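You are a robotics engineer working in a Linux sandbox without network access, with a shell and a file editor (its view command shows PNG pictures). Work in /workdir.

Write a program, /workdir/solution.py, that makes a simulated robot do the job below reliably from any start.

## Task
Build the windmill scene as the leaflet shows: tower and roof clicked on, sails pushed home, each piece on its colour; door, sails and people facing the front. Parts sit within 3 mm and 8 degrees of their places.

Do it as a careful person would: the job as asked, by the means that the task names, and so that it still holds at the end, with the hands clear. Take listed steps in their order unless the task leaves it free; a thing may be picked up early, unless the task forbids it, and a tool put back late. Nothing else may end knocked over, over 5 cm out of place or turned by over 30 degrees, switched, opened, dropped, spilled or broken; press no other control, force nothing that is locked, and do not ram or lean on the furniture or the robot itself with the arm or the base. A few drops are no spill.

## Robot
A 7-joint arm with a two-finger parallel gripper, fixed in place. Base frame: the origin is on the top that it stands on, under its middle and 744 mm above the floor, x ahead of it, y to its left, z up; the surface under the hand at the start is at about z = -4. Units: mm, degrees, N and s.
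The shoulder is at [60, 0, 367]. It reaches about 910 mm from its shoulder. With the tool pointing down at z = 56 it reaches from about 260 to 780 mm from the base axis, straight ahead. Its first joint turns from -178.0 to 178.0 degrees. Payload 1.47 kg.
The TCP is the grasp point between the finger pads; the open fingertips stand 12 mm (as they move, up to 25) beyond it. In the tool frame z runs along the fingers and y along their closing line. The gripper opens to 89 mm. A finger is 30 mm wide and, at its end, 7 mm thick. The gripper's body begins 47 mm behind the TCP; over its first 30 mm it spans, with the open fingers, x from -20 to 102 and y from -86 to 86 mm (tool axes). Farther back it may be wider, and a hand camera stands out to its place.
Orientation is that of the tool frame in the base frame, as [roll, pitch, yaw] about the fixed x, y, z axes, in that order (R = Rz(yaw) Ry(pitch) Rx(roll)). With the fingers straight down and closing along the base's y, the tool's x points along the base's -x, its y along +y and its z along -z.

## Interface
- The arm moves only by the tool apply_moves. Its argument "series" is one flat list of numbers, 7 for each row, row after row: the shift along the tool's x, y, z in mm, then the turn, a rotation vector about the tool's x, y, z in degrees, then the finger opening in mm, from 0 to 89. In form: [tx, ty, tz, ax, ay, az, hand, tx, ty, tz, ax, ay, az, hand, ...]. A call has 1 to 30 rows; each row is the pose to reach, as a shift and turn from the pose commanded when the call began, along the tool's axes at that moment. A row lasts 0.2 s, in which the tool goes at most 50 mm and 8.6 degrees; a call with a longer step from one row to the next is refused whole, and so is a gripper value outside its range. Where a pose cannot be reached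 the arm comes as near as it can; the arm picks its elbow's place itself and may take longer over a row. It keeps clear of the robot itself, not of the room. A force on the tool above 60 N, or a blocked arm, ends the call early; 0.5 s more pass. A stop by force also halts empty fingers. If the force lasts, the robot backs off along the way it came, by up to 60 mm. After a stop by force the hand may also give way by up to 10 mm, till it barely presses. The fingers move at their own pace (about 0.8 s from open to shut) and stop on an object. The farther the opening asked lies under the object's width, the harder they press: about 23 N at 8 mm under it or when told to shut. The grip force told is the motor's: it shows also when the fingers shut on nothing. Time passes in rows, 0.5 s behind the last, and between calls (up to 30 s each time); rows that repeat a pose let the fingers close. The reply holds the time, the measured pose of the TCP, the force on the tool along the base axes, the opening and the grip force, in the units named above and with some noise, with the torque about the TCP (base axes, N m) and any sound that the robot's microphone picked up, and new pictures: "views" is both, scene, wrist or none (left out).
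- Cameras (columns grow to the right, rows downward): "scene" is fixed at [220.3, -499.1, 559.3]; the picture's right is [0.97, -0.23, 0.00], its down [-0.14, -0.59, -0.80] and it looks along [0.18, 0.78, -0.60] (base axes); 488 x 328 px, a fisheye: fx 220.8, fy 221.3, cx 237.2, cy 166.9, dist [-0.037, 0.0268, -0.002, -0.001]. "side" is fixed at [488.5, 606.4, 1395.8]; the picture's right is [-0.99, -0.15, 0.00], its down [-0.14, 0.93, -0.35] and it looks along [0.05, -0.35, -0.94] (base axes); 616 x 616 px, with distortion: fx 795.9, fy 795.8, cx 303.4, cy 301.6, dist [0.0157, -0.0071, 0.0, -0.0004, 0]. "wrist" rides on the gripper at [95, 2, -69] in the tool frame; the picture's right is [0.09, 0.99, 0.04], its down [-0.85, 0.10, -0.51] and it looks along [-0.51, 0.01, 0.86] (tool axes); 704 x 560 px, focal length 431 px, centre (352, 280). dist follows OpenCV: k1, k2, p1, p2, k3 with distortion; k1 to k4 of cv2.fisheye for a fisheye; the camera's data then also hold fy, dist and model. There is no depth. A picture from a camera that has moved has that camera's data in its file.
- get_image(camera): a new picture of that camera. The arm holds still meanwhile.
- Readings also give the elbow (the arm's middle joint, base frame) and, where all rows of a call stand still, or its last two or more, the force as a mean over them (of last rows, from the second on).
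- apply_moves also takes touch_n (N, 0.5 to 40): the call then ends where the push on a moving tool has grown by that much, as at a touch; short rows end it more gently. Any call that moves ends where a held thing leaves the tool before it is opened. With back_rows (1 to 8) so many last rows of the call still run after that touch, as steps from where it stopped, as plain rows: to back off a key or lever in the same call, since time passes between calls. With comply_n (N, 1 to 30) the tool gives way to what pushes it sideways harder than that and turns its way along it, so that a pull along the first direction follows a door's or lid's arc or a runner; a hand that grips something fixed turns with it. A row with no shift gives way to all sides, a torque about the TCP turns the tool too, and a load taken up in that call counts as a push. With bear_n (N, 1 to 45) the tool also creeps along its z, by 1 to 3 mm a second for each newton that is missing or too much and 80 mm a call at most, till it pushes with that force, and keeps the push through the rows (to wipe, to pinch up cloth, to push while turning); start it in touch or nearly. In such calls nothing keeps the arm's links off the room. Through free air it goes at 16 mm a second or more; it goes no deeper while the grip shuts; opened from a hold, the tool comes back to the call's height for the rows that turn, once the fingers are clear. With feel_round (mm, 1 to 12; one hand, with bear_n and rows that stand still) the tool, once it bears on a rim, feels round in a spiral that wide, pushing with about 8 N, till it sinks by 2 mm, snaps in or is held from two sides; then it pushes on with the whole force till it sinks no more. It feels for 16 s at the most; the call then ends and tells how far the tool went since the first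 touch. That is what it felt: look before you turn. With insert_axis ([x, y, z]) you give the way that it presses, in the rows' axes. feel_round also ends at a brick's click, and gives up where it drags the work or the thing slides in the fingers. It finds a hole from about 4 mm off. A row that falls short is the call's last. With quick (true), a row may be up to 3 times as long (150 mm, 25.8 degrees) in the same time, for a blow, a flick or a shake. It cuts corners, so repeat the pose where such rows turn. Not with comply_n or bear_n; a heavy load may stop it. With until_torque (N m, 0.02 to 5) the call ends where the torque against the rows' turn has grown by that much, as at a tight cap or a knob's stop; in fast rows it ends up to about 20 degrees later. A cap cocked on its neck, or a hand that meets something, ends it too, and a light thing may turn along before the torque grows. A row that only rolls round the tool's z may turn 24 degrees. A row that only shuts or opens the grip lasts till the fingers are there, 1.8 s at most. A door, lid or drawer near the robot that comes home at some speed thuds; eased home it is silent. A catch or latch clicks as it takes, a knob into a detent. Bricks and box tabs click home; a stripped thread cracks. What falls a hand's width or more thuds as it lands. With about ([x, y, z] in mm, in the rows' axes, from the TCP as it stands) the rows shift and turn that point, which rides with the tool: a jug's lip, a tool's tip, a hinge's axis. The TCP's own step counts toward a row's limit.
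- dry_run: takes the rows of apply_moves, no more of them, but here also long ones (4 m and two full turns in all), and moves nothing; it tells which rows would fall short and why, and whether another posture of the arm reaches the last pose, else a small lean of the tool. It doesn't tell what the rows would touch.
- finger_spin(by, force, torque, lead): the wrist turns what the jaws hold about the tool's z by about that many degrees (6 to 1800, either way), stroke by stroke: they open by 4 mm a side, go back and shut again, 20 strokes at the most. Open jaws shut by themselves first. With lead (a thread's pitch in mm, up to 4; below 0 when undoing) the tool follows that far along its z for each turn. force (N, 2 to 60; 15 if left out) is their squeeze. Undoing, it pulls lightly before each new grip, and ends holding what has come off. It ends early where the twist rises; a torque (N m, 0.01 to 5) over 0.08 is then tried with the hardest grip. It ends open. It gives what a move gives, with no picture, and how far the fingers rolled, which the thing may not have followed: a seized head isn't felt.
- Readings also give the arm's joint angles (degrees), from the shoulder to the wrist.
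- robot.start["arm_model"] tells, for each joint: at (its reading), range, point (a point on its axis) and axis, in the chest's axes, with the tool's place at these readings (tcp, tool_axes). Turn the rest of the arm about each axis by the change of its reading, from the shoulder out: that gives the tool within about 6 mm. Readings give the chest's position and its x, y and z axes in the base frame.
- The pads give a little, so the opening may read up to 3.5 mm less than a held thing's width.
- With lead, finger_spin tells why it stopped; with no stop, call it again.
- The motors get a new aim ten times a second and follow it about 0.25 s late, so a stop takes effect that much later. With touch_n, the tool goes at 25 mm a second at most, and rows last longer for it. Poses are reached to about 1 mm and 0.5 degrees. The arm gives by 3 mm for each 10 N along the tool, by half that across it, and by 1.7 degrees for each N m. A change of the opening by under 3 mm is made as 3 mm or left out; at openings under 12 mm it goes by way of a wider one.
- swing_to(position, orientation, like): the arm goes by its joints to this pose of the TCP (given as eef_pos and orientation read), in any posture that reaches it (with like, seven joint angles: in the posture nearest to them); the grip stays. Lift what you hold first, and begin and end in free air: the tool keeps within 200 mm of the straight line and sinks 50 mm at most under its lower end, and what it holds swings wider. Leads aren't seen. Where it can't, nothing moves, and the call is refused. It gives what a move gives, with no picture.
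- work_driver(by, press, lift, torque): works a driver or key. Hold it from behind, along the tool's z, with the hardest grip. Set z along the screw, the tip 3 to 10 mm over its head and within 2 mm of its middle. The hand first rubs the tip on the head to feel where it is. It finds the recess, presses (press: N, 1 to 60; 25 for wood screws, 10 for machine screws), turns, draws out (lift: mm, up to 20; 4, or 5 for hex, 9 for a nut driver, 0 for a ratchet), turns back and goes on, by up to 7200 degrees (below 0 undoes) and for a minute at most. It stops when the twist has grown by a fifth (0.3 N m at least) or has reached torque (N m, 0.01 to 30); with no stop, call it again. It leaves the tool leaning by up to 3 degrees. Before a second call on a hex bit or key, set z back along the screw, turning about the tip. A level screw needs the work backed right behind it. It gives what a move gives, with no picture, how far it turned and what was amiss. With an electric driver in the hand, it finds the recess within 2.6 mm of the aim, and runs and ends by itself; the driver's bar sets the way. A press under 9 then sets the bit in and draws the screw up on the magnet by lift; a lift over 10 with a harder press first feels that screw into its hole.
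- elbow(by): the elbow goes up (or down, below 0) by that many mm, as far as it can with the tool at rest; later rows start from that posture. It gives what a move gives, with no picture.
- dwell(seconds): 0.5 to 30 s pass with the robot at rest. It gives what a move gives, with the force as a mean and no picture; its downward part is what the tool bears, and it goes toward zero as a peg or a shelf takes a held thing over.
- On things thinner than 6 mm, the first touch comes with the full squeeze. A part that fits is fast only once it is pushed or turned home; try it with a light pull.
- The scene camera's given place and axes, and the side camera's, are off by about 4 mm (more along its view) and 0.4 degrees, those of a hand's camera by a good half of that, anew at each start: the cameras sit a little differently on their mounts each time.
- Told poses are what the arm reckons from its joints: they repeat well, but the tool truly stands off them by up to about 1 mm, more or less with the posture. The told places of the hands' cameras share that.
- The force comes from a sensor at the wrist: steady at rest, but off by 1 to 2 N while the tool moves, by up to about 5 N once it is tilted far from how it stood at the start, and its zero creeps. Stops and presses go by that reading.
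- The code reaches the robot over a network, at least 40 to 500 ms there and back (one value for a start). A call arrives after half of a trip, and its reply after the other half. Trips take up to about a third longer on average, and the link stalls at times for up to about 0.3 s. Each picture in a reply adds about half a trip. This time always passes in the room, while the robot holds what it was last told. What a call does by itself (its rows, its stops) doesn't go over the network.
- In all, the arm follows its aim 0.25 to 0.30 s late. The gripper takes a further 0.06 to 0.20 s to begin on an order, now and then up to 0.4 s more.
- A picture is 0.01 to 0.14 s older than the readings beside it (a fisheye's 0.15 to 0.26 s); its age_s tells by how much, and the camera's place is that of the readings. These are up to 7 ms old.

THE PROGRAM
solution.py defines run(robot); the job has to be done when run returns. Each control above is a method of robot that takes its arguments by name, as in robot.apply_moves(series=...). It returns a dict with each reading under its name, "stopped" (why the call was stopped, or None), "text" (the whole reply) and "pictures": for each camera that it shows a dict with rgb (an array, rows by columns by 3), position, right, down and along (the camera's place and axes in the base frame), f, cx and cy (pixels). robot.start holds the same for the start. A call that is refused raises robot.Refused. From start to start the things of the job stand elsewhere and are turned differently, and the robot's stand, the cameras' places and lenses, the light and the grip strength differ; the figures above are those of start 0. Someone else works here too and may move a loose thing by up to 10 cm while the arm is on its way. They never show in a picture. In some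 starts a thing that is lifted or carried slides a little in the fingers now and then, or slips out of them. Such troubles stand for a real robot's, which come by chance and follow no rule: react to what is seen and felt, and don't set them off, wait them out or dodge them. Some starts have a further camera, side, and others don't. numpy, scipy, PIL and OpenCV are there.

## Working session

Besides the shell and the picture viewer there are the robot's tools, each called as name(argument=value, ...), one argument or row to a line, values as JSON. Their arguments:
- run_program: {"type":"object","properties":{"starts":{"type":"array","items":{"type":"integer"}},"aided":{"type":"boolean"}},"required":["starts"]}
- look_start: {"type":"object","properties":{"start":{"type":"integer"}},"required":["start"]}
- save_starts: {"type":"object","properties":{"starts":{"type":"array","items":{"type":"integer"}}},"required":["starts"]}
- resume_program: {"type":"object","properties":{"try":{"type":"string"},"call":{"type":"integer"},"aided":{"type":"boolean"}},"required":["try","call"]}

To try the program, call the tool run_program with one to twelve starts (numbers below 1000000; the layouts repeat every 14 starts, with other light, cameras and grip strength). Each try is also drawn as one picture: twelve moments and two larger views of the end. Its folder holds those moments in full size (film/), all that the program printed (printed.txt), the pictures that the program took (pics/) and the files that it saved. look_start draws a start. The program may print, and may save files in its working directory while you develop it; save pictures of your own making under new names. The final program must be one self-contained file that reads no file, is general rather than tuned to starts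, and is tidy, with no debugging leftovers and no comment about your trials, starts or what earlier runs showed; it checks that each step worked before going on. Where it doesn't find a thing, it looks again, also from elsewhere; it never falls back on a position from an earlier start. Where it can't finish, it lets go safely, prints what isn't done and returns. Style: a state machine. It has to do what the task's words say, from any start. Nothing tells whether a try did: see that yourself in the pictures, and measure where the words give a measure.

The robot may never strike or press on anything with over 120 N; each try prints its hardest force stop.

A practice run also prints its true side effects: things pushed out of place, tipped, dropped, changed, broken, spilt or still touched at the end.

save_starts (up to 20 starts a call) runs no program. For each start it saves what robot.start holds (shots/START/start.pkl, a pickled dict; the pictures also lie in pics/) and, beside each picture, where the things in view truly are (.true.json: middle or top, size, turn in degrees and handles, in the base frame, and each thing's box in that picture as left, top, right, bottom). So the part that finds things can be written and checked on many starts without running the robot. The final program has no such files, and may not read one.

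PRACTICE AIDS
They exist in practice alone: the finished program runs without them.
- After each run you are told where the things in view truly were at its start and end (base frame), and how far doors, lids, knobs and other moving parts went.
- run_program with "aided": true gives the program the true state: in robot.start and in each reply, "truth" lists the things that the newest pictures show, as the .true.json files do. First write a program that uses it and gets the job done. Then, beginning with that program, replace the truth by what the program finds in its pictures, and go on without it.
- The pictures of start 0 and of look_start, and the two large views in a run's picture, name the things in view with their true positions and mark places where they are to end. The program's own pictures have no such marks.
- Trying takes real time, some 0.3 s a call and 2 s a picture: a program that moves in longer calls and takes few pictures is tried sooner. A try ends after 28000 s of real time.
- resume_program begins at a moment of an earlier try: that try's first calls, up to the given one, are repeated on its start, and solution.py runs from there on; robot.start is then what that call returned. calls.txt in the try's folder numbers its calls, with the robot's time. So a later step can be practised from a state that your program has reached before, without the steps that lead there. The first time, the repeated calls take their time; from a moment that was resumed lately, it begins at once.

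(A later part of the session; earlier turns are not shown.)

```bash
cd /workdir && ls && cat build.sh && wc -l src/*.py && cat src/00_head.py src/60_job.py
```

```text
__pycache__
build.sh
exp
pics
runs
shots
solution.py
src
start0
tmp
tools
#!/bin/sh
cd /workdir
if [ "$1" = final ]; then cat src/*.py > solution.py; else cat src/*.py exp/trace.py > solution.py; fi
python -m py_compile solution.py && (python -m pyflakes solution.py 2>/dev/null; wc -l solution.py)
  120 src/00_head.py
   52 src/05_paint.py
  167 src/10_shape.py
  164 src/15_kit.py
  205 src/20_view.py
  361 src/30_scene.py
  171 src/40_body.py
  214 src/45_arm.py
   77 src/50_eye.py
   45 src/55_grip.py
  394 src/60_job.py
 1970 total
"""Builds the windmill scene of the leaflet, seeing with the wrist camera alone.

Lengths are in mm, except those of the kit's parts: these are in kit units (the
hill is 200 long) and the size of a unit is measured on the hill.  A pose is a
4 x 4 matrix.  A part's frame has its origin in the middle of its foot, z along
its axis and its front toward -y.
"""
from collections import Counter, namedtuple
from copy import copy
from enum import Enum, auto
from functools import cached_property
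from itertools import product

import cv2
import numpy as np
from scipy.sparse.csgraph import dijkstra
from scipy.spatial.transform import Rotation

X, Y, Z = np.eye(3)
FIXED = 1e-4            # the spread of a number that a fit has to leave alone


# ---------------------------------------------------------------- geometry

def unit(v):
    v = np.asarray(v, float)
    return v / np.maximum(np.linalg.norm(v, axis=-1, keepdims=True), 1e-12)


def norm(v):
    return np.linalg.norm(v, axis=-1)


def dot(a, b):
    return (a * b).sum(-1)


def shift(offset):
    """The pose, or poses, of a pure translation."""
    offset = np.asarray(offset, float)
    pose = np.tile(np.eye(4), offset.shape[:-1] + (1, 1))
    pose[..., :3, 3] = offset
    return pose


def turn(axis, degrees=1.0):
    """The pose, or poses, of a rotation by the rotation vector axis * degrees."""
    vector = np.asarray(axis, float) * np.asarray(degrees, float)[..., None]
    pose = np.tile(np.eye(4), vector.shape[:-1] + (1, 1))
    matrix = Rotation.from_rotvec(vector.reshape(-1, 3), degrees=True).as_matrix()
    pose[..., :3, :3] = matrix.reshape(vector.shape[:-1] + (3, 3))
    return pose


def inverse(pose):
    return np.linalg.inv(pose)


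def origin(pose):
    return pose[..., :3, 3]


def rotate(pose, vectors):
    return vectors @ np.swapaxes(pose[..., :3, :3], -1, -2)


def carry(pose, points):
    """Points of a frame, told in the frame that its pose is given in."""
    return rotate(pose, points) + (origin(pose)[..., None, :] if np.ndim(points) > 1 else origin(pose))


def turn_of(pose):
    """A pose's rotation vector in degrees."""
    return Rotation.from_matrix(pose[..., :3, :3]).as_rotvec(degrees=True)


def angle_between(a, b):
    return np.degrees(np.arccos(np.clip(dot(unit(a), unit(b)), -1, 1)))


def bearing(v):
    return np.degrees(np.arctan2(v[..., 1], v[..., 0]))


def heading(degrees):
    a = np.radians(degrees)
    return np.stack([np.cos(a), np.sin(a), 0 * a], -1)


def wrap(degrees, period=360):
    return (degrees + period / 2) % period - period / 2


def swivel(a, b):
    """The shortest rotation that takes direction a to direction b."""
    return turn(unit(np.cross(a, b)), angle_between(a, b))


def twisted(pose, twist, pivot):
    """The pose turned by twist[3:] and shifted by twist[:3], both in the frame of the pivot."""
    return pivot @ shift(twist[..., :3]) @ turn(twist[..., 3:]) @ inverse(pivot) @ pose


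def tilt_of(pose):
    return angle_between(rotate(pose, Z), Z)


def yaw_of(pose):
    return bearing(rotate(pose, X))


def upright(pose):
    return shift(origin(pose)) @ turn(Z, yaw_of(pose))


def lattice(*spans):
    """All points of a grid; each span is (from, to, step)."""
    axes = [np.linspace(a, b, 1 + int(np.ceil((b - a) / step))) for a, b, step in spans]
    return np.stack(np.meshgrid(*axes, indexing="ij"), -1).reshape(-1, len(spans))


# ---------------------------------------------------------------- the job

TRIES = 8                               # how often a part is gone for before it is given up
NEAR_ENOUGH, TRUE_ENOUGH = 2.2, 5.0     # how far a seated part may be seen from its place, in mm and degrees
RESTING, FAINT_TOUCH, LIGHT_TOUCH, HARDEST_PRESS = 1.3, 1.5, 3, 50      # forces in N
NUDGES = [(0, 0), (0, 0), (1.8, 0), (-1.8, 0), (0, 1.5), (0, -1.5), (3.6, 0), (-3.6, 0)]
SLIPS = lattice((-6, 6, 3), (0, 0, 1), (-15, 3, 3), (0, 0, 1), (-30, 30, 6), (0, 0, 1))


class State(Enum):
    MAP = auto()        # survey the table and measure the hill
    CHOOSE = auto()     # take up the next part in the leaflet's order
    SEARCH = auto()     # find what is not where it was
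    INSPECT = auto()    # look closely at how the part stands
    PICK = auto()
    PARK = auto()       # stand it on the table, to be gripped anew
    SEAT = auto()
    CHECK = auto()      # look closely at how it sits
    PRESS = auto()
    REVIEW = auto()     # look over the whole scene
    RECOVER = auto()
    FINISH = auto()
    DONE = auto()


class Builder:
    """The state machine.  Each state is the method of its name, and gives the next state."""

    def __init__(self, robot):
        self.arm, self.scene = Arm(robot), Scene(Camera(robot.start))
        self.eye = Eye(self.arm, self.scene)
        self.random = np.random.default_rng(0)
        self.part = self.way_out = self.parking = None
        self.visits, self.unfound = Counter(), set()

    def run(self):
        state = State.MAP
        while state is not State.DONE:
            self.visits[state] += 1
            try:
                state = getattr(self, state.name.lower())()
            except Setback as setback:
                print(f"{state.name.lower()}: {setback}")
                state = State.RECOVER if self.visits[State.RECOVER] < 40 else State.FINISH

    def map(self):
        arm, scene, start = self.arm, self.scene, origin(pose_in(self.arm.robot.start))
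        if self.visits[State.MAP] > 3:
            return State.FINISH
        outward = (origin(arm.pose) - arm.chain.shoulder) * [1, 1, 0]
        arm.move_by((400 - arm.pose[2, 3]) * Z - unit(outward) * max(0, norm(outward) - 380))
        views = self.eye.survey(13 * (self.visits[State.MAP] - 1))
        scene.camera.balance(views, start)
        scene.hill.set_loose(scene.find_hill(views))
        if scene.measure_hill(views, (16, 8, 4, 2)) < FOUND:
            scene.hill.pose = None
            raise Setback("the hill was not found")
        scene.map_table(views)
        scene.lay_out_parts()
        for part in scene.parts:
            scene.search(part, views)
        scene.map_clutter(views)
        close = []
        for outlook in (OVERHEAD, ACROSS, ACROSS, DETAIL, DETAIL):
            close += self.eye.look(scene.hill.middle, scene.hill, outlook, close)
        scene.measure_hill(close, (10, 5, 3, 2))
        scene.lay_out_parts()
        return State.CHOOSE

    def choose(self):
        if not self.scene.parts:
            return State.MAP
        wanted = [part for part in self.scene.parts if not part.done and part.tries < TRIES
                  and (part.host.done or part.host is self.scene.hill)]
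        if not wanted:
            return State.REVIEW
        self.part = wanted[0]
        self.part.tries += 1
        if self.part.lost or self.scene.lost() - self.unfound:
            return State.SEARCH
        return State.CHECK if self.part.seated else State.INSPECT

    def search(self):
        scene, hill = self.scene, self.scene.hill
        views = self.eye.survey(self.random.uniform(-15, 15))
        if hill.lost and views and not scene.refit(hill, views):
            scene.move(hill, scene.find_hill(views))
            scene.refit(hill, views)
        for part in scene.parts:
            if part.lost and not part.seated:
                scene.search(part, views)
            if part.lost:
                place, close = hill.middle if part.pose is None else part.middle, []
                for outlook in (OVERHEAD, OVERHEAD, ACROSS, ACROSS):
                    close += self.eye.look(place, part, outlook, close)
                if not (part.seated and scene.measure_seated(part, close)):
                    scene.search(part, close + views * part.seated)
        self.unfound = scene.lost()
        scene.map_clutter(views)
        return State.CHOOSE

    def inspect(self):
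        scene, part, views = self.scene, self.part, []
        standing = tilt_of(part.pose) < 15
        side = bearing(rotate(part.pose, -Y if standing else Z)) if part.kind.marks else None
        for _ in range(2):
            views += self.look_at(part, views, None if views else side)
        if not scene.search(part, views):
            part.lose()
            return State.CHOOSE
        part.front_seen = not part.kind.marks or self.seek_front(part, views)
        return State.PICK

    def seek_front(self, part, views):
        """Adds views from round a standing part till one faces its front.  Tells whether that was seen."""
        side = None
        for _ in range(4 if tilt_of(part.pose) < 15 else 0):
            side = yaw_of(part.pose) - 90 if self.scene.find_front(part, views) else None
            sides = np.array([bearing(origin(view.pose) - part.middle) for view in views])
            if side is not None and abs(wrap(sides - side)).min() < 55:
                break
            views += self.look_at(part, views, side)
        return side is not None

    def look_at(self, part, earlier, side):
        views = self.eye.look(part.middle, part, CLOSE, earlier, side)
        if part.lost:
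            raise Setback(f"the {part.name} is no longer where it was")
        return views

    def pick(self):
        arm, scene, part, kind = self.arm, self.scene, self.part, self.part.kind
        lift = rotate(scene.goal(part), STANDOFF * Z) if part.seated else STANDOFF * Z
        grip, after = self.plan_pick(lift)
        arm.set_fingers(min(arm.opening, kind.width + PLAY))
        self.come_to(shift(lift) @ part.pose @ grip.pose, grip.joints)
        arm.set_fingers(kind.width + PLAY)
        self.confirm_place(self.eye.snap())
        arm.reach(shift(0.85 * lift) @ part.pose @ grip.pose)
        arm.reach(part.pose @ grip.pose, CAREFUL, touch=6)
        arm.set_fingers(0)
        if abs(arm.width + 1 - kind.width) > 7:
            arm.set_fingers(kind.width + PLAY)
            raise Setback(f"the fingers did not close on the {part.name}")
        held = inverse(arm.pose) @ part.pose
        arm.load = Load(shift(-carry(held, kind.middle)[1] * Y) @ held, kind.boxes, arm.width)
        part.set_loose(None)
        arm.move_by(0.3 * lift, CAREFUL)
        self.withdraw()
        return after

    def plan_pick(self, lift):
        """A grip for the part, and whether it goes straight to its seat with it or is first stood on the table."""
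        scene, part = self.scene, self.part
        direct = Grip(np.inf, None, None)
        if part.front_seen:
            direct = choose_grip(self.arm, scene, part, lift, scene.goal(part), part.kind.period, self.random)
        if direct.cost < (np.inf if part.tries > 1 else 12):
            return direct, State.SEAT
        self.parking = shift(scene.parking_place(part.middle))
        detour = choose_grip(self.arm, scene, part, lift, self.parking, ROUND, self.random)
        if min(direct.cost, detour.cost) == np.inf:
            raise Setback(f"there is no room to grip the {part.name}")
        return (direct, State.SEAT) if direct.cost < detour.cost + 4 else (detour, State.PARK)

    def confirm_place(self, view):
        """A last look before gripping."""
        part = self.part
        if not part.lost:
            pose, quality = sight(part.shape, self.scene.unhidden([view], part, part.middle), part.pose,
                                  shift(part.middle), [2, 2, FIXED, FIXED, FIXED, FIXED], (8, 4, 2))
            if quality > CONFIRMED and norm(origin(pose) - origin(part.pose)) < 3.5:
                part.pose = pose
                return
        raise Setback(f"the {part.name} is no longer where it was")

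    def come_to(self, standoff, joints):
        if not self.arm.travel(standoff, joints, self.scene.obstacles()):
            raise Setback("there is no clear way for the arm")
        self.way_out = standoff

    def bring_over(self, goals, axis, dislike=0):
        """Carries the held part to the standoff of the handiest of some goals, and gives that one."""
        arm, lift = self.arm, STANDOFF * axis
        tools = goals @ inverse(arm.load.pose)
        joints, cost = arm.appraise(tools, lift, self.scene.obstacles(), self.part.kind.width + PLAY)
        best = np.argmin(cost + leaning(tools) + dislike)
        if cost[best] == np.inf:
            raise Setback(f"the {self.part.name} can't be put down as it is held")
        self.come_to(shift(lift) @ tools[best], joints[best])
        return goals[best]

    def measure_load(self, view, spread):
        """Finds how the part sits in the fingers.  The spread goes across the pads, between them and along its axis."""
        kind, load = self.part.kind, self.arm.load
        pose = view.tool @ load.pose
        pinch = pose @ shift(kind.middle) @ turn(Z, bearing(load.pose[1, :3]) + 90)
        found = sight(kind.shape, [view], pose, pinch, spread, (8, 4, 2))
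        if found.quality < FOUND:
            slipped = twisted(pose, SLIPS, pinch)
            guess = slipped[resemblance(kind.shape, [view], slipped).argmax()]
            other = sight(kind.shape, [view], guess, pinch, [3, 1, 3, 1, 4, 4], (12, 8, 4, 2))
            if other.quality > 1.25 * max(found.quality, CONFIRMED):
                found = other
        if found.quality > CONFIRMED:
            self.arm.load = load._replace(pose=inverse(view.tool) @ found.pose)

    def park(self):
        arm, scene, kind = self.arm, self.scene, self.part.kind
        self.measure_load(self.eye.snap(), kind.slack)
        place, self.parking = self.parking, None
        if place is None:
            place = shift(scene.parking_place(origin(arm.pose) + self.random.normal(0, 100, 3)))
        hanging = turn(X, 180) @ arm.load.pose
        hanging = shift([*-carry(hanging, kind.middle)[:2], -carry(hanging, kind.hull)[:, 2].min()]) @ hanging
        standing = place @ turn(Z, yaw_of(scene.hill.pose) + SPINS)
        goal = self.bring_over(np.vstack([standing, standing @ hanging]), Z, np.r_[abs(wrap(SPINS)) / 90, 50 + 0 * SPINS])
        arm.reach(shift(40 * Z) @ goal @ inverse(arm.load.pose))
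        arm.move_by(-55 * Z, CREEP, touch=LIGHT_TOUCH)
        self.let_go()
        return State.CHOOSE

    def let_go(self):
        arm, part = self.arm, self.part
        part.pose, arm.load = arm.pose @ arm.load.pose, None
        arm.set_fingers(part.kind.width + PLAY)
        self.withdraw()

    def withdraw(self):
        if self.way_out is not None:
            way_out, self.way_out = self.way_out, None
            if not self.arm.slide(way_out):
                self.arm.slide(way_out)

    def seat(self):
        arm, scene, part, kind = self.arm, self.scene, self.part, self.part.kind
        self.bring_over(part.alike(scene.goal(part)), self.axis())
        views, clicks = self.take_aim([]), arm.clicks
        for nudge in NUDGES:
            arm.reach(self.aim(kind.sunk + 14))
            self.take_aim(views)
            arm.reach(self.aim(kind.sunk + 4, nudge), CAREFUL)
            views, free_force = [], arm.force
            if self.lower_in() if self.axis()[2] > 0.5 else self.push_in(free_force):
                break
            arm.move_by((kind.sunk + 6 - min(self.shortfall(), kind.sunk)) * self.axis(), CAREFUL)
        else:
            raise Setback(f"the {part.name} does not go in")
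        part.seated, part.clicked = True, arm.clicks > clicks
        arm.relax(self.axis(), free_force + RESTING * Z)
        self.let_go()
        return State.CHECK

    def lower_in(self):
        """Lowers the held part into its seat, feeling round if it meets the rim.  Tells whether it went in."""
        arm, sunk = self.arm, self.part.kind.sunk
        limit = min(sunk / 2 + 0.3, 6)
        arm.move_by(-(self.shortfall() + 5) * Z, CREEP, touch=LIGHT_TOUCH)
        if self.shortfall() > limit:
            arm.feel_round(-Z, LIGHT_TOUCH)
        if self.shortfall() < limit:
            return True
        arm.load = arm.load._replace(pose=arm.load.pose @ shift(np.clip(sunk - self.shortfall(), -3, 3) * Z))
        self.measure_load(self.eye.snap(), [2, 1, FIXED, FIXED, 2, 2])
        return False

    def push_in(self, free_force):
        """Pushes the held part level into its seat, so lightly that the hill stays put.  Tells whether it went home."""
        arm, stuck = self.arm, 0
        for _ in range(16):
            before = self.shortfall()
            free = arm.move_by(-min(before + 7, 16) * self.axis(), CREEP / 2, touch=FAINT_TOUCH)
            stuck = stuck + 1 if before - self.shortfall() < 2.8 else 0
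            if self.shortfall() < -5 or stuck > (0 if self.shortfall() < 5 else 2):
                break
            if not free:
                arm.pause()
                aside = arm.give_way(self.axis(), free_force)
                arm.move_by(0.7 * aside / max(norm(aside), 0.06) + 1.5 * self.axis(), rest=1)
        return self.shortfall() < 5

    def axis(self):
        """The way out of the part's seat."""
        return rotate(self.scene.goal(self.part), Z)

    def aim(self, clearance, nudge=(0, 0)):
        """The tool's pose that holds the part so far short of its place, nudged across and between the pads."""
        load = self.arm.load
        between = unit(load.pose[1, :3] * [1, 1, 0])
        offset = clearance * Z + nudge[0] * np.cross(between, Z) + nudge[1] * between
        return self.scene.goal(self.part, self.arm.pose @ load.pose) @ shift(offset) @ inverse(load.pose)

    def shortfall(self):
        """How far the held part still has to go into its seat."""
        return (origin(self.arm.pose) - origin(self.aim(0))) @ self.axis()

    def take_aim(self, earlier):
        """Measures the held part and its seat in a new picture.  Gives the views of the seat."""
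        view = self.eye.snap()
        self.measure_load(view, self.part.kind.slack)
        views = earlier + [view.behind([(self.part.kind.shape, view.tool @ self.arm.load.pose)])]
        self.confirm_host(self.part.host, views)
        return views

    def confirm_host(self, host, views):
        if not self.scene.refit(host, views):
            self.scene.hill.lose()
            raise Setback("the hill is no longer where it was")

    def check(self):
        part, views = self.part, []
        front = yaw_of(self.scene.hill.pose) - 90
        for _ in range(2):
            views += self.look_at(part, views, None if part.kind.period == ROUND else front)
        self.confirm_host(part.host, views)
        if not self.scene.measure_seated(part, views):
            part.lose()
            raise Setback(f"the {part.name} is not in its place")
        if part.kind.marks and not part.clicked:
            self.seek_front(part, views)
        if not self.scene.sits_well(part, NEAR_ENOUGH, TRUE_ENOUGH) and not part.clicked and part.tries < TRIES:
            part.tries, part.front_seen = part.tries + 1, True
            return State.PICK
        if part.kind.press and not part.clicked:
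            return State.PRESS
        part.done = True
        return State.CHOOSE

    def press(self):
        arm, part = self.arm, self.part
        height, opening = part.kind.press
        pitches = np.repeat(PITCHES[3:-3], len(SPINS))
        tools = upright(part.pose) @ np.vstack([pinches(height, pitch, 13 * np.sign(pitch), opening) for pitch in PITCHES[3:-3]])
        joints, cost = arm.appraise(tools, 50 * Z, self.scene.obstacles(part), opening)
        best = np.argmin(cost + abs(pitches) / 2 + abs(joints - arm.joints).max(1) / 150)
        if cost[best] == np.inf:
            raise Setback(f"there is no room to press the {part.name}")
        arm.set_fingers(opening)
        self.come_to(shift(50 * Z) @ tools[best], joints[best])
        self.confirm_host(part, [self.eye.snap()])
        arm.reach(shift(12 * Z) @ tools[best])
        free_force, clicks = arm.force, arm.clicks
        arm.move_by(-24 * Z, CREEP, touch=LIGHT_TOUCH)
        for _ in range(22):
            if arm.clicks > clicks or (arm.force - free_force)[2] > HARDEST_PRESS:
                break
            if not arm.move_by(arm.give_way(Z, free_force) - 2 * Z, rest=1):
                break
        part.clicked = arm.clicks > clicks
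        self.withdraw()
        if not part.clicked:
            raise Setback(f"the {part.name} did not click")
        return State.CHECK

    def review(self):
        scene, views = self.scene, []
        front = yaw_of(scene.hill.pose) - 90
        for outlook, side in ((ACROSS, front - 40), (ACROSS, front + 40), (OVERHEAD, front), (ACROSS, front + 180)):
            views += self.eye.look(scene.hill.middle + 50 * Z, scene.hill, outlook, views, side)
        self.confirm_host(scene.hill, views)
        for part in scene.parts:
            if part.done and not (scene.measure_seated(part, views) and scene.sits_well(part, 3, 6)):
                part.done = self.visits[State.REVIEW] > 2
        again = any(not part.done and part.tries < TRIES for part in scene.parts) and self.visits[State.REVIEW] < 3
        return State.CHOOSE if again else State.FINISH

    def recover(self):
        arm = self.arm
        if arm.load and not arm.holds():
            arm.load, self.part.pose = None, shift([*origin(arm.pose)[:2], self.scene.ground(origin(arm.pose))])
            self.part.lose()
            arm.set_fingers(self.part.kind.width + PLAY)
        self.withdraw()
        return State.PARK if arm.load else State.CHOOSE

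    def finish(self):
        arm = self.arm
        try:
            if arm.load:
                arm.move_by((self.scene.table - arm.pose[2, 3]) * Z, CAREFUL, touch=LIGHT_TOUCH)
                self.way_out = shift(STANDOFF * Z) @ arm.pose
                self.let_go()
            joints = np.array([arm.joints[0], -30, 0, 110, 0, 70, 0])
            arm.travel(arm.chain.poses(joints[None])[0], joints, self.scene.obstacles())
        except Setback as setback:
            print(f"finish: {setback}")
        undone = [part.name for part in self.scene.parts or [self.scene.hill] if not part.done]
        print(f"Not done: {', '.join(undone)}." if undone else "The scene is built.")
        return State.DONE


def run(robot):
    Builder(robot).run()
```

```bash
cd /workdir && cat src/45_arm.py src/55_grip.py
```

```text
# ---------------------------------------------------------------- moving

BRISK, CAREFUL, CREEP = 120, 25, 6      # speeds in mm a second
ROW_TIME = 0.2
SIDE_GIVE = 0.2                         # mm that the arm gives for each newton across the tool
ROUTE_GAP, LOWEST_CRUISE = 22, 125
CRUISE_HEIGHTS = np.array([145, 250, 350])
DRAWN_IN = [(-20, 132), (-3, 106), (2, 118)]     # second and fourth joint of postures with the hand high and near
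LEVERS = [14, 14, 9, 11, 5, 5, 2]       # mm that a degree of each joint can move the hand

Load = namedtuple("Load", "pose boxes width")       # a held part, in the tool's frame


class Setback(Exception):
    """A step did not work out; the robot has to look again."""


def crowding(gaps, least):
    """What it costs to come so near to things: nothing when far off, and no end under the least gap."""
    return np.where(gaps < least, np.inf, 2.5 * least ** 1.5 * (1 / np.maximum(gaps, least) - 1 / FAR))


def leaning(tools):
    """What it costs to hold the hand other than straight down."""
    return ((180 - tilt_of(tools)) / 40) ** 2


class Arm:
    """Moves the robot, and keeps its latest readings."""

    def __init__(self, robot):
        self.robot, self.chain = robot, Chain(robot.start)
        self.opening, self.load, self.clicks = WIDE_OPEN, None, 0
        self.read(robot.start)
        self.aim = self.pose

    def read(self, reading):
        self.pose, self.joints = pose_in(reading), np.array(reading["joint angles"], float)
        self.width, self.squeeze = reading["grip_width"], reading["gripper_force"]
        self.force = np.array(reading.get("mean force", reading["contact_force"]), float)
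        self.stopped = reading["stopped"]
        self.clicks += "snap" in str(reading.get("heard"))
        if self.load and (self.width < self.load.width - 8 or "left the tool" in str(self.stopped)):
            self.aim = self.pose
            raise Setback("the part slipped from the fingers")

    def holds(self):
        """Whether the load is still between the fingers after a moment's rest."""
        return self.robot.dwell(seconds=1)["grip_width"] > 4

    def slide(self, goal, speed=BRISK, rest=0, touch=None):
        """Moves the tool straight to a pose.  Tells whether it got there without being stopped."""
        start, way = self.aim, inverse(self.aim) @ goal
        whole = np.r_[origin(way), turn_of(way)]
        count = int(np.ceil(max(min(norm(whole[:3]) / speed / ROW_TIME, 30 - rest), norm(whole[3:]) / 8, 1)))
        rows = [np.r_[whole * min(row / count, 1), self.opening] for row in range(1, count + rest + 1)]
        guard = {"touch_n": touch} if touch else {}
        self.read(self.robot.apply_moves(series=np.ravel(rows).tolist(), **guard))
        if self.stopped and "row's line" in self.stopped:
            got = origin(inverse(start) @ self.pose) @ whole[:3] / max(whole[:3] @ whole[:3], 1e-9)
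            self.aim = start @ shift(got * whole[:3]) @ turn(whole[3:], np.clip(got, 0, 1))
        else:
            self.aim = self.pose if self.stopped else goal
        return not self.stopped

    def move_by(self, offset, speed=BRISK, rest=0, touch=None):
        return self.slide(shift(offset) @ self.aim, speed, rest, touch)

    def reach(self, goal, speed=BRISK, touch=None):
        """Moves the tool straight to a pose through what should be free air."""
        if not self.slide(goal, speed, 2, touch):
            raise Setback(f"the way was not free: {self.stopped}")

    def feel_round(self, direction, force):
        """Rubs what is held round on a rim till it sinks in."""
        self.read(self.robot.apply_moves(series=[0, 0, 0, 0, 0, 0, self.opening] * 2, bear_n=force, feel_round=3,
                                         insert_axis=rotate(inverse(self.aim), direction).tolist()))
        self.aim = self.pose

    def give_way(self, axis, force):
        """The shift that brings the force on the tool, across an axis, toward the given one."""
        push = self.force - force
        return SIDE_GIVE * (push - axis * (push @ axis))

    def pause(self):
        """Holds still for a steady reading of the force."""
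        self.slide(self.aim, rest=2)

    def relax(self, axis, force):
        """Gives way a little across an axis, till the force on the tool is about the given one."""
        start = origin(self.aim)
        self.pause()
        for _ in range(10):
            step = self.give_way(axis, force)
            if norm(step) < 0.1 or norm(origin(self.aim) - start) > 1.6:
                break
            self.move_by(step, rest=2)

    def set_fingers(self, opening):
        if opening != self.opening:
            self.opening = opening
            self.slide(self.aim, rest=1)

    def swing(self, joints, goal=None, splits=5):
        """Turns the joints straight to a posture.  A way that is too long to be predictable, or is refused, is halved."""
        pose = self.chain.poses(joints[None])[0] if goal is None else goal
        if abs(joints - self.joints)[:6].max() < 60 and self.swing_to(pose, joints):
            return
        if splits:
            self.swing((self.joints + joints) / 2, None, splits - 1)
            self.swing(joints, goal, splits - 1)
        elif norm(origin(pose) - origin(self.aim)) < 60 and norm(turn_of(inverse(self.aim) @ pose)) < 30:
            self.reach(pose)
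        else:
            raise Setback("the arm finds no way")

    def swing_to(self, pose, joints):
        """Tells whether the robot took the order."""
        angles = Rotation.from_matrix(pose[:3, :3]).as_euler("xyz", degrees=True)
        try:
            self.read(self.robot.swing_to(position=origin(pose).tolist(), orientation=angles.tolist(), like=joints.tolist()))
        except self.robot.Refused:
            return False
        self.aim = self.pose if self.stopped else pose
        if self.stopped:
            raise Setback(self.stopped)
        return True

    def appraise(self, poses, lift, obstacles, opening, spare=0):
        """The postures from which to come straight to some poses from a lift away, and what each would cost."""
        way = shift(np.outer([0, 0.2, 0.5, 1] if lift.any() else [0], lift))[:, None] @ poses
        joints, cost = np.zeros((len(poses), 7)), np.zeros(len(poses))
        for boxes, least in ((finger_boxes(opening), 2), (HAND, 4)):
            gaps = obstacles.gaps(way.reshape(-1, 4, 4), boxes).reshape(len(way), -1)
            cost += crowding(gaps.min(0), max(least, spare))
        free = np.isfinite(cost)
        if free.any():
            low, low_strain = self.chain.solve(poses[free])
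            joints[free], high_strain = self.chain.solve(way[-1, free], low, 6)
            gaps = np.minimum(self.chain.gaps(low, obstacles), self.chain.gaps(joints[free], obstacles))
            cost[free] += np.maximum(low_strain, high_strain) + crowding(gaps, max(8, spare))
        return joints, cost

    def gaps(self, joints, obstacles):
        """How near the arm, the hand or its load come to anything in each posture."""
        poses = self.chain.poses(joints)
        return np.min([self.chain.gaps(joints, obstacles),
                       *(obstacles.gaps(poses @ frame, boxes) for frame, boxes in self.solids())], 0)

    def solids(self):
        return [(np.eye(4), HAND + finger_boxes(self.width))] + ([self.load[:2]] if self.load else [])

    def heights(self, poses):
        """How low the hand or its load reach in each pose."""
        return np.min([lowest(poses @ frame, boxes) for frame, boxes in self.solids()], 0)

    def waypoints(self, ends, table):
        """Postures that a route may pass: above each of its ends, and with the arm drawn in."""
        postures = []
        for end, pose in zip(ends, self.chain.poses(ends)):
            rises = table + CRUISE_HEIGHTS - self.heights(pose[None])
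            inward = -unit((origin(pose) - self.chain.shoulder) * [1, 1, 0])
            goals = shift([max(rise, 10) * (Z + share * inward) for rise in rises for share in (0, 0.7, -0.5)]) @ pose
            above, strain = self.chain.solve(goals, np.tile(end, (len(goals), 1)))
            postures += list(above[strain < 15])
        for (first, *_, last), (second, fourth) in product(np.linspace(*ends, 3), DRAWN_IN):
            postures.append([np.clip(first, -100, 75), second, 0, fourth, 0, 180 - fourth - second, last])
        return postures

    def route_to(self, joints, obstacles):
        """The postures on the shortest clear way to a posture, or None.  Only near its ends may it pass low or close."""
        ends = np.array([self.joints, joints])
        end_poses, end_gaps = self.chain.poses(ends), self.gaps(ends, obstacles)

        def clear(postures):
            poses = self.chain.poses(postures)
            away = origin(poses)[:, None] - origin(end_poses)
            floor = np.min(self.heights(end_poses) - 25 + norm(away[..., :2]), 1)
            least = np.min(np.minimum(0.6 * end_gaps, end_gaps - 1) + 0.08 * norm(away), 1)
            fine = self.heights(poses) > np.minimum(floor, obstacles.table + LOWEST_CRUISE)
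            if fine.any():
                fine[fine] = self.gaps(postures[fine], obstacles) > np.minimum(least[fine], ROUTE_GAP)
            return fine

        nodes = np.array(self.waypoints(ends, obstacles.table))
        nodes = np.vstack([ends, nodes[clear(nodes)]])
        lengths = norm((nodes[:, None] - nodes) * LEVERS)
        costs, tested = lengths + 100, set()
        while True:
            onward, legs = dijkstra(costs, indices=1, return_predecessors=True)[1], []
            if onward[0] < 0:
                return None
            while not legs or legs[-1][1] != 1:
                start = legs[-1][1] if legs else 0
                legs.append((start, onward[start]))
            for a, b in sorted(set(legs) - tested, key=lambda leg: -lengths[leg]):
                way = np.linspace(nodes[a], nodes[b], 3 + int(lengths[a, b] / 14))
                if not (clear(way[1::6]).all() and clear(way).all()):
                    costs[a, b] = costs[b, a] = np.inf
                    break
                tested.add((a, b))
            else:
                return [nodes[b] for _, b in legs]

    def travel(self, goal, joints, obstacles):
        """Takes the tool to a pose in the given posture.  Tells whether there was a clear way."""
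        route = self.route_to(joints, obstacles)
        if route is None:
            return False
        for posture in route[:-1]:
            self.swing(posture)
        self.swing(joints, goal)
        return True

# ---------------------------------------------------------------- gripping

STANDOFF = 90           # the length of the straight way to a part or its place, and back
PLAY = 12               # how much wider than a part the fingers open
PITCHES = (-75, -60, -45, -30, -17, -8, 0, 8, 17, 30, 45, 60, 75)

Grip = namedtuple("Grip", "cost pose joints")       # the tool's pose in the part's frame


def pinches(height, pitch, aside, opening):
    """Tool poses all round a part, in which its axis crosses the fingertips' edge at a height, aside from the middle."""
    return shift(height * Z) @ turn(Z, SPINS) @ turn(Y, pitch) @ turn(X, 180) @ shift([-aside, 0, -fingertip(opening)])


def grip_styles(kind):
    """The ways to hold a part, best first: each is a dislike, tool poses all round it, and what is amiss with each."""
    styles, askew = [], abs(wrap(SPINS, 180))
    for (rank, (height, leeway)), pitch in product(enumerate(kind.holds), PITCHES):
        amiss = np.where(askew > leeway, np.inf, 0.3 * askew / leeway * (len(kind.marks) > 0))
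        deepest = 15 * np.sin(np.radians(pitch))
        for aside in [deepest] + [edge for edge in (-9, 0, 9) if abs(edge - deepest) > 4.5]:
            dislike = 1.5 * rank + abs(aside - deepest) / 12 + ((pitch - 3) / 45) ** 2
            styles.append((dislike, pinches(height, pitch, aside, kind.width), amiss))
    return sorted(styles, key=lambda style: style[0])


def choose_grip(arm, scene, part, lift, goal, period, random):
    """The best grip that suits both where a part is and its goal, which may be turned by any number of periods."""
    kind, obstacles = part.kind, scene.obstacles(part)
    itself, best = Obstacles(kind.hull, -np.inf), Grip(np.inf, None, None)
    for dislike, poses, amiss in grip_styles(kind):
        if dislike + 0.5 > best.cost:
            break
        cost = dislike + amiss + crowding(itself.gaps(poses, HAND), 2) + (part.tries > 2) * 2 * random.random(len(SPINS))
        cost[itself.gaps(poses, finger_boxes(kind.width + 6)) < 0.5] = np.inf
        if cost.min() < best.cost:
            putting = arm.appraise(goal @ poses, rotate(goal, STANDOFF * Z), obstacles, kind.width + PLAY)[1]
            putting += leaning(goal @ poses)
            cost += np.resize(putting.reshape(-1, period // SPIN_STEP).min(0), len(SPINS))
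        if cost.min() < best.cost:
            joints, taking = arm.appraise(part.pose @ poses, lift, obstacles, kind.width + PLAY)
            cost += taking + (rotate(part.pose @ poses, Y) @ unit(lift) / 0.15) ** 2
            best = min(best, Grip(cost.min(), poses[cost.argmin()], joints[cost.argmin()]), key=lambda grip: grip.cost)
    return best
```

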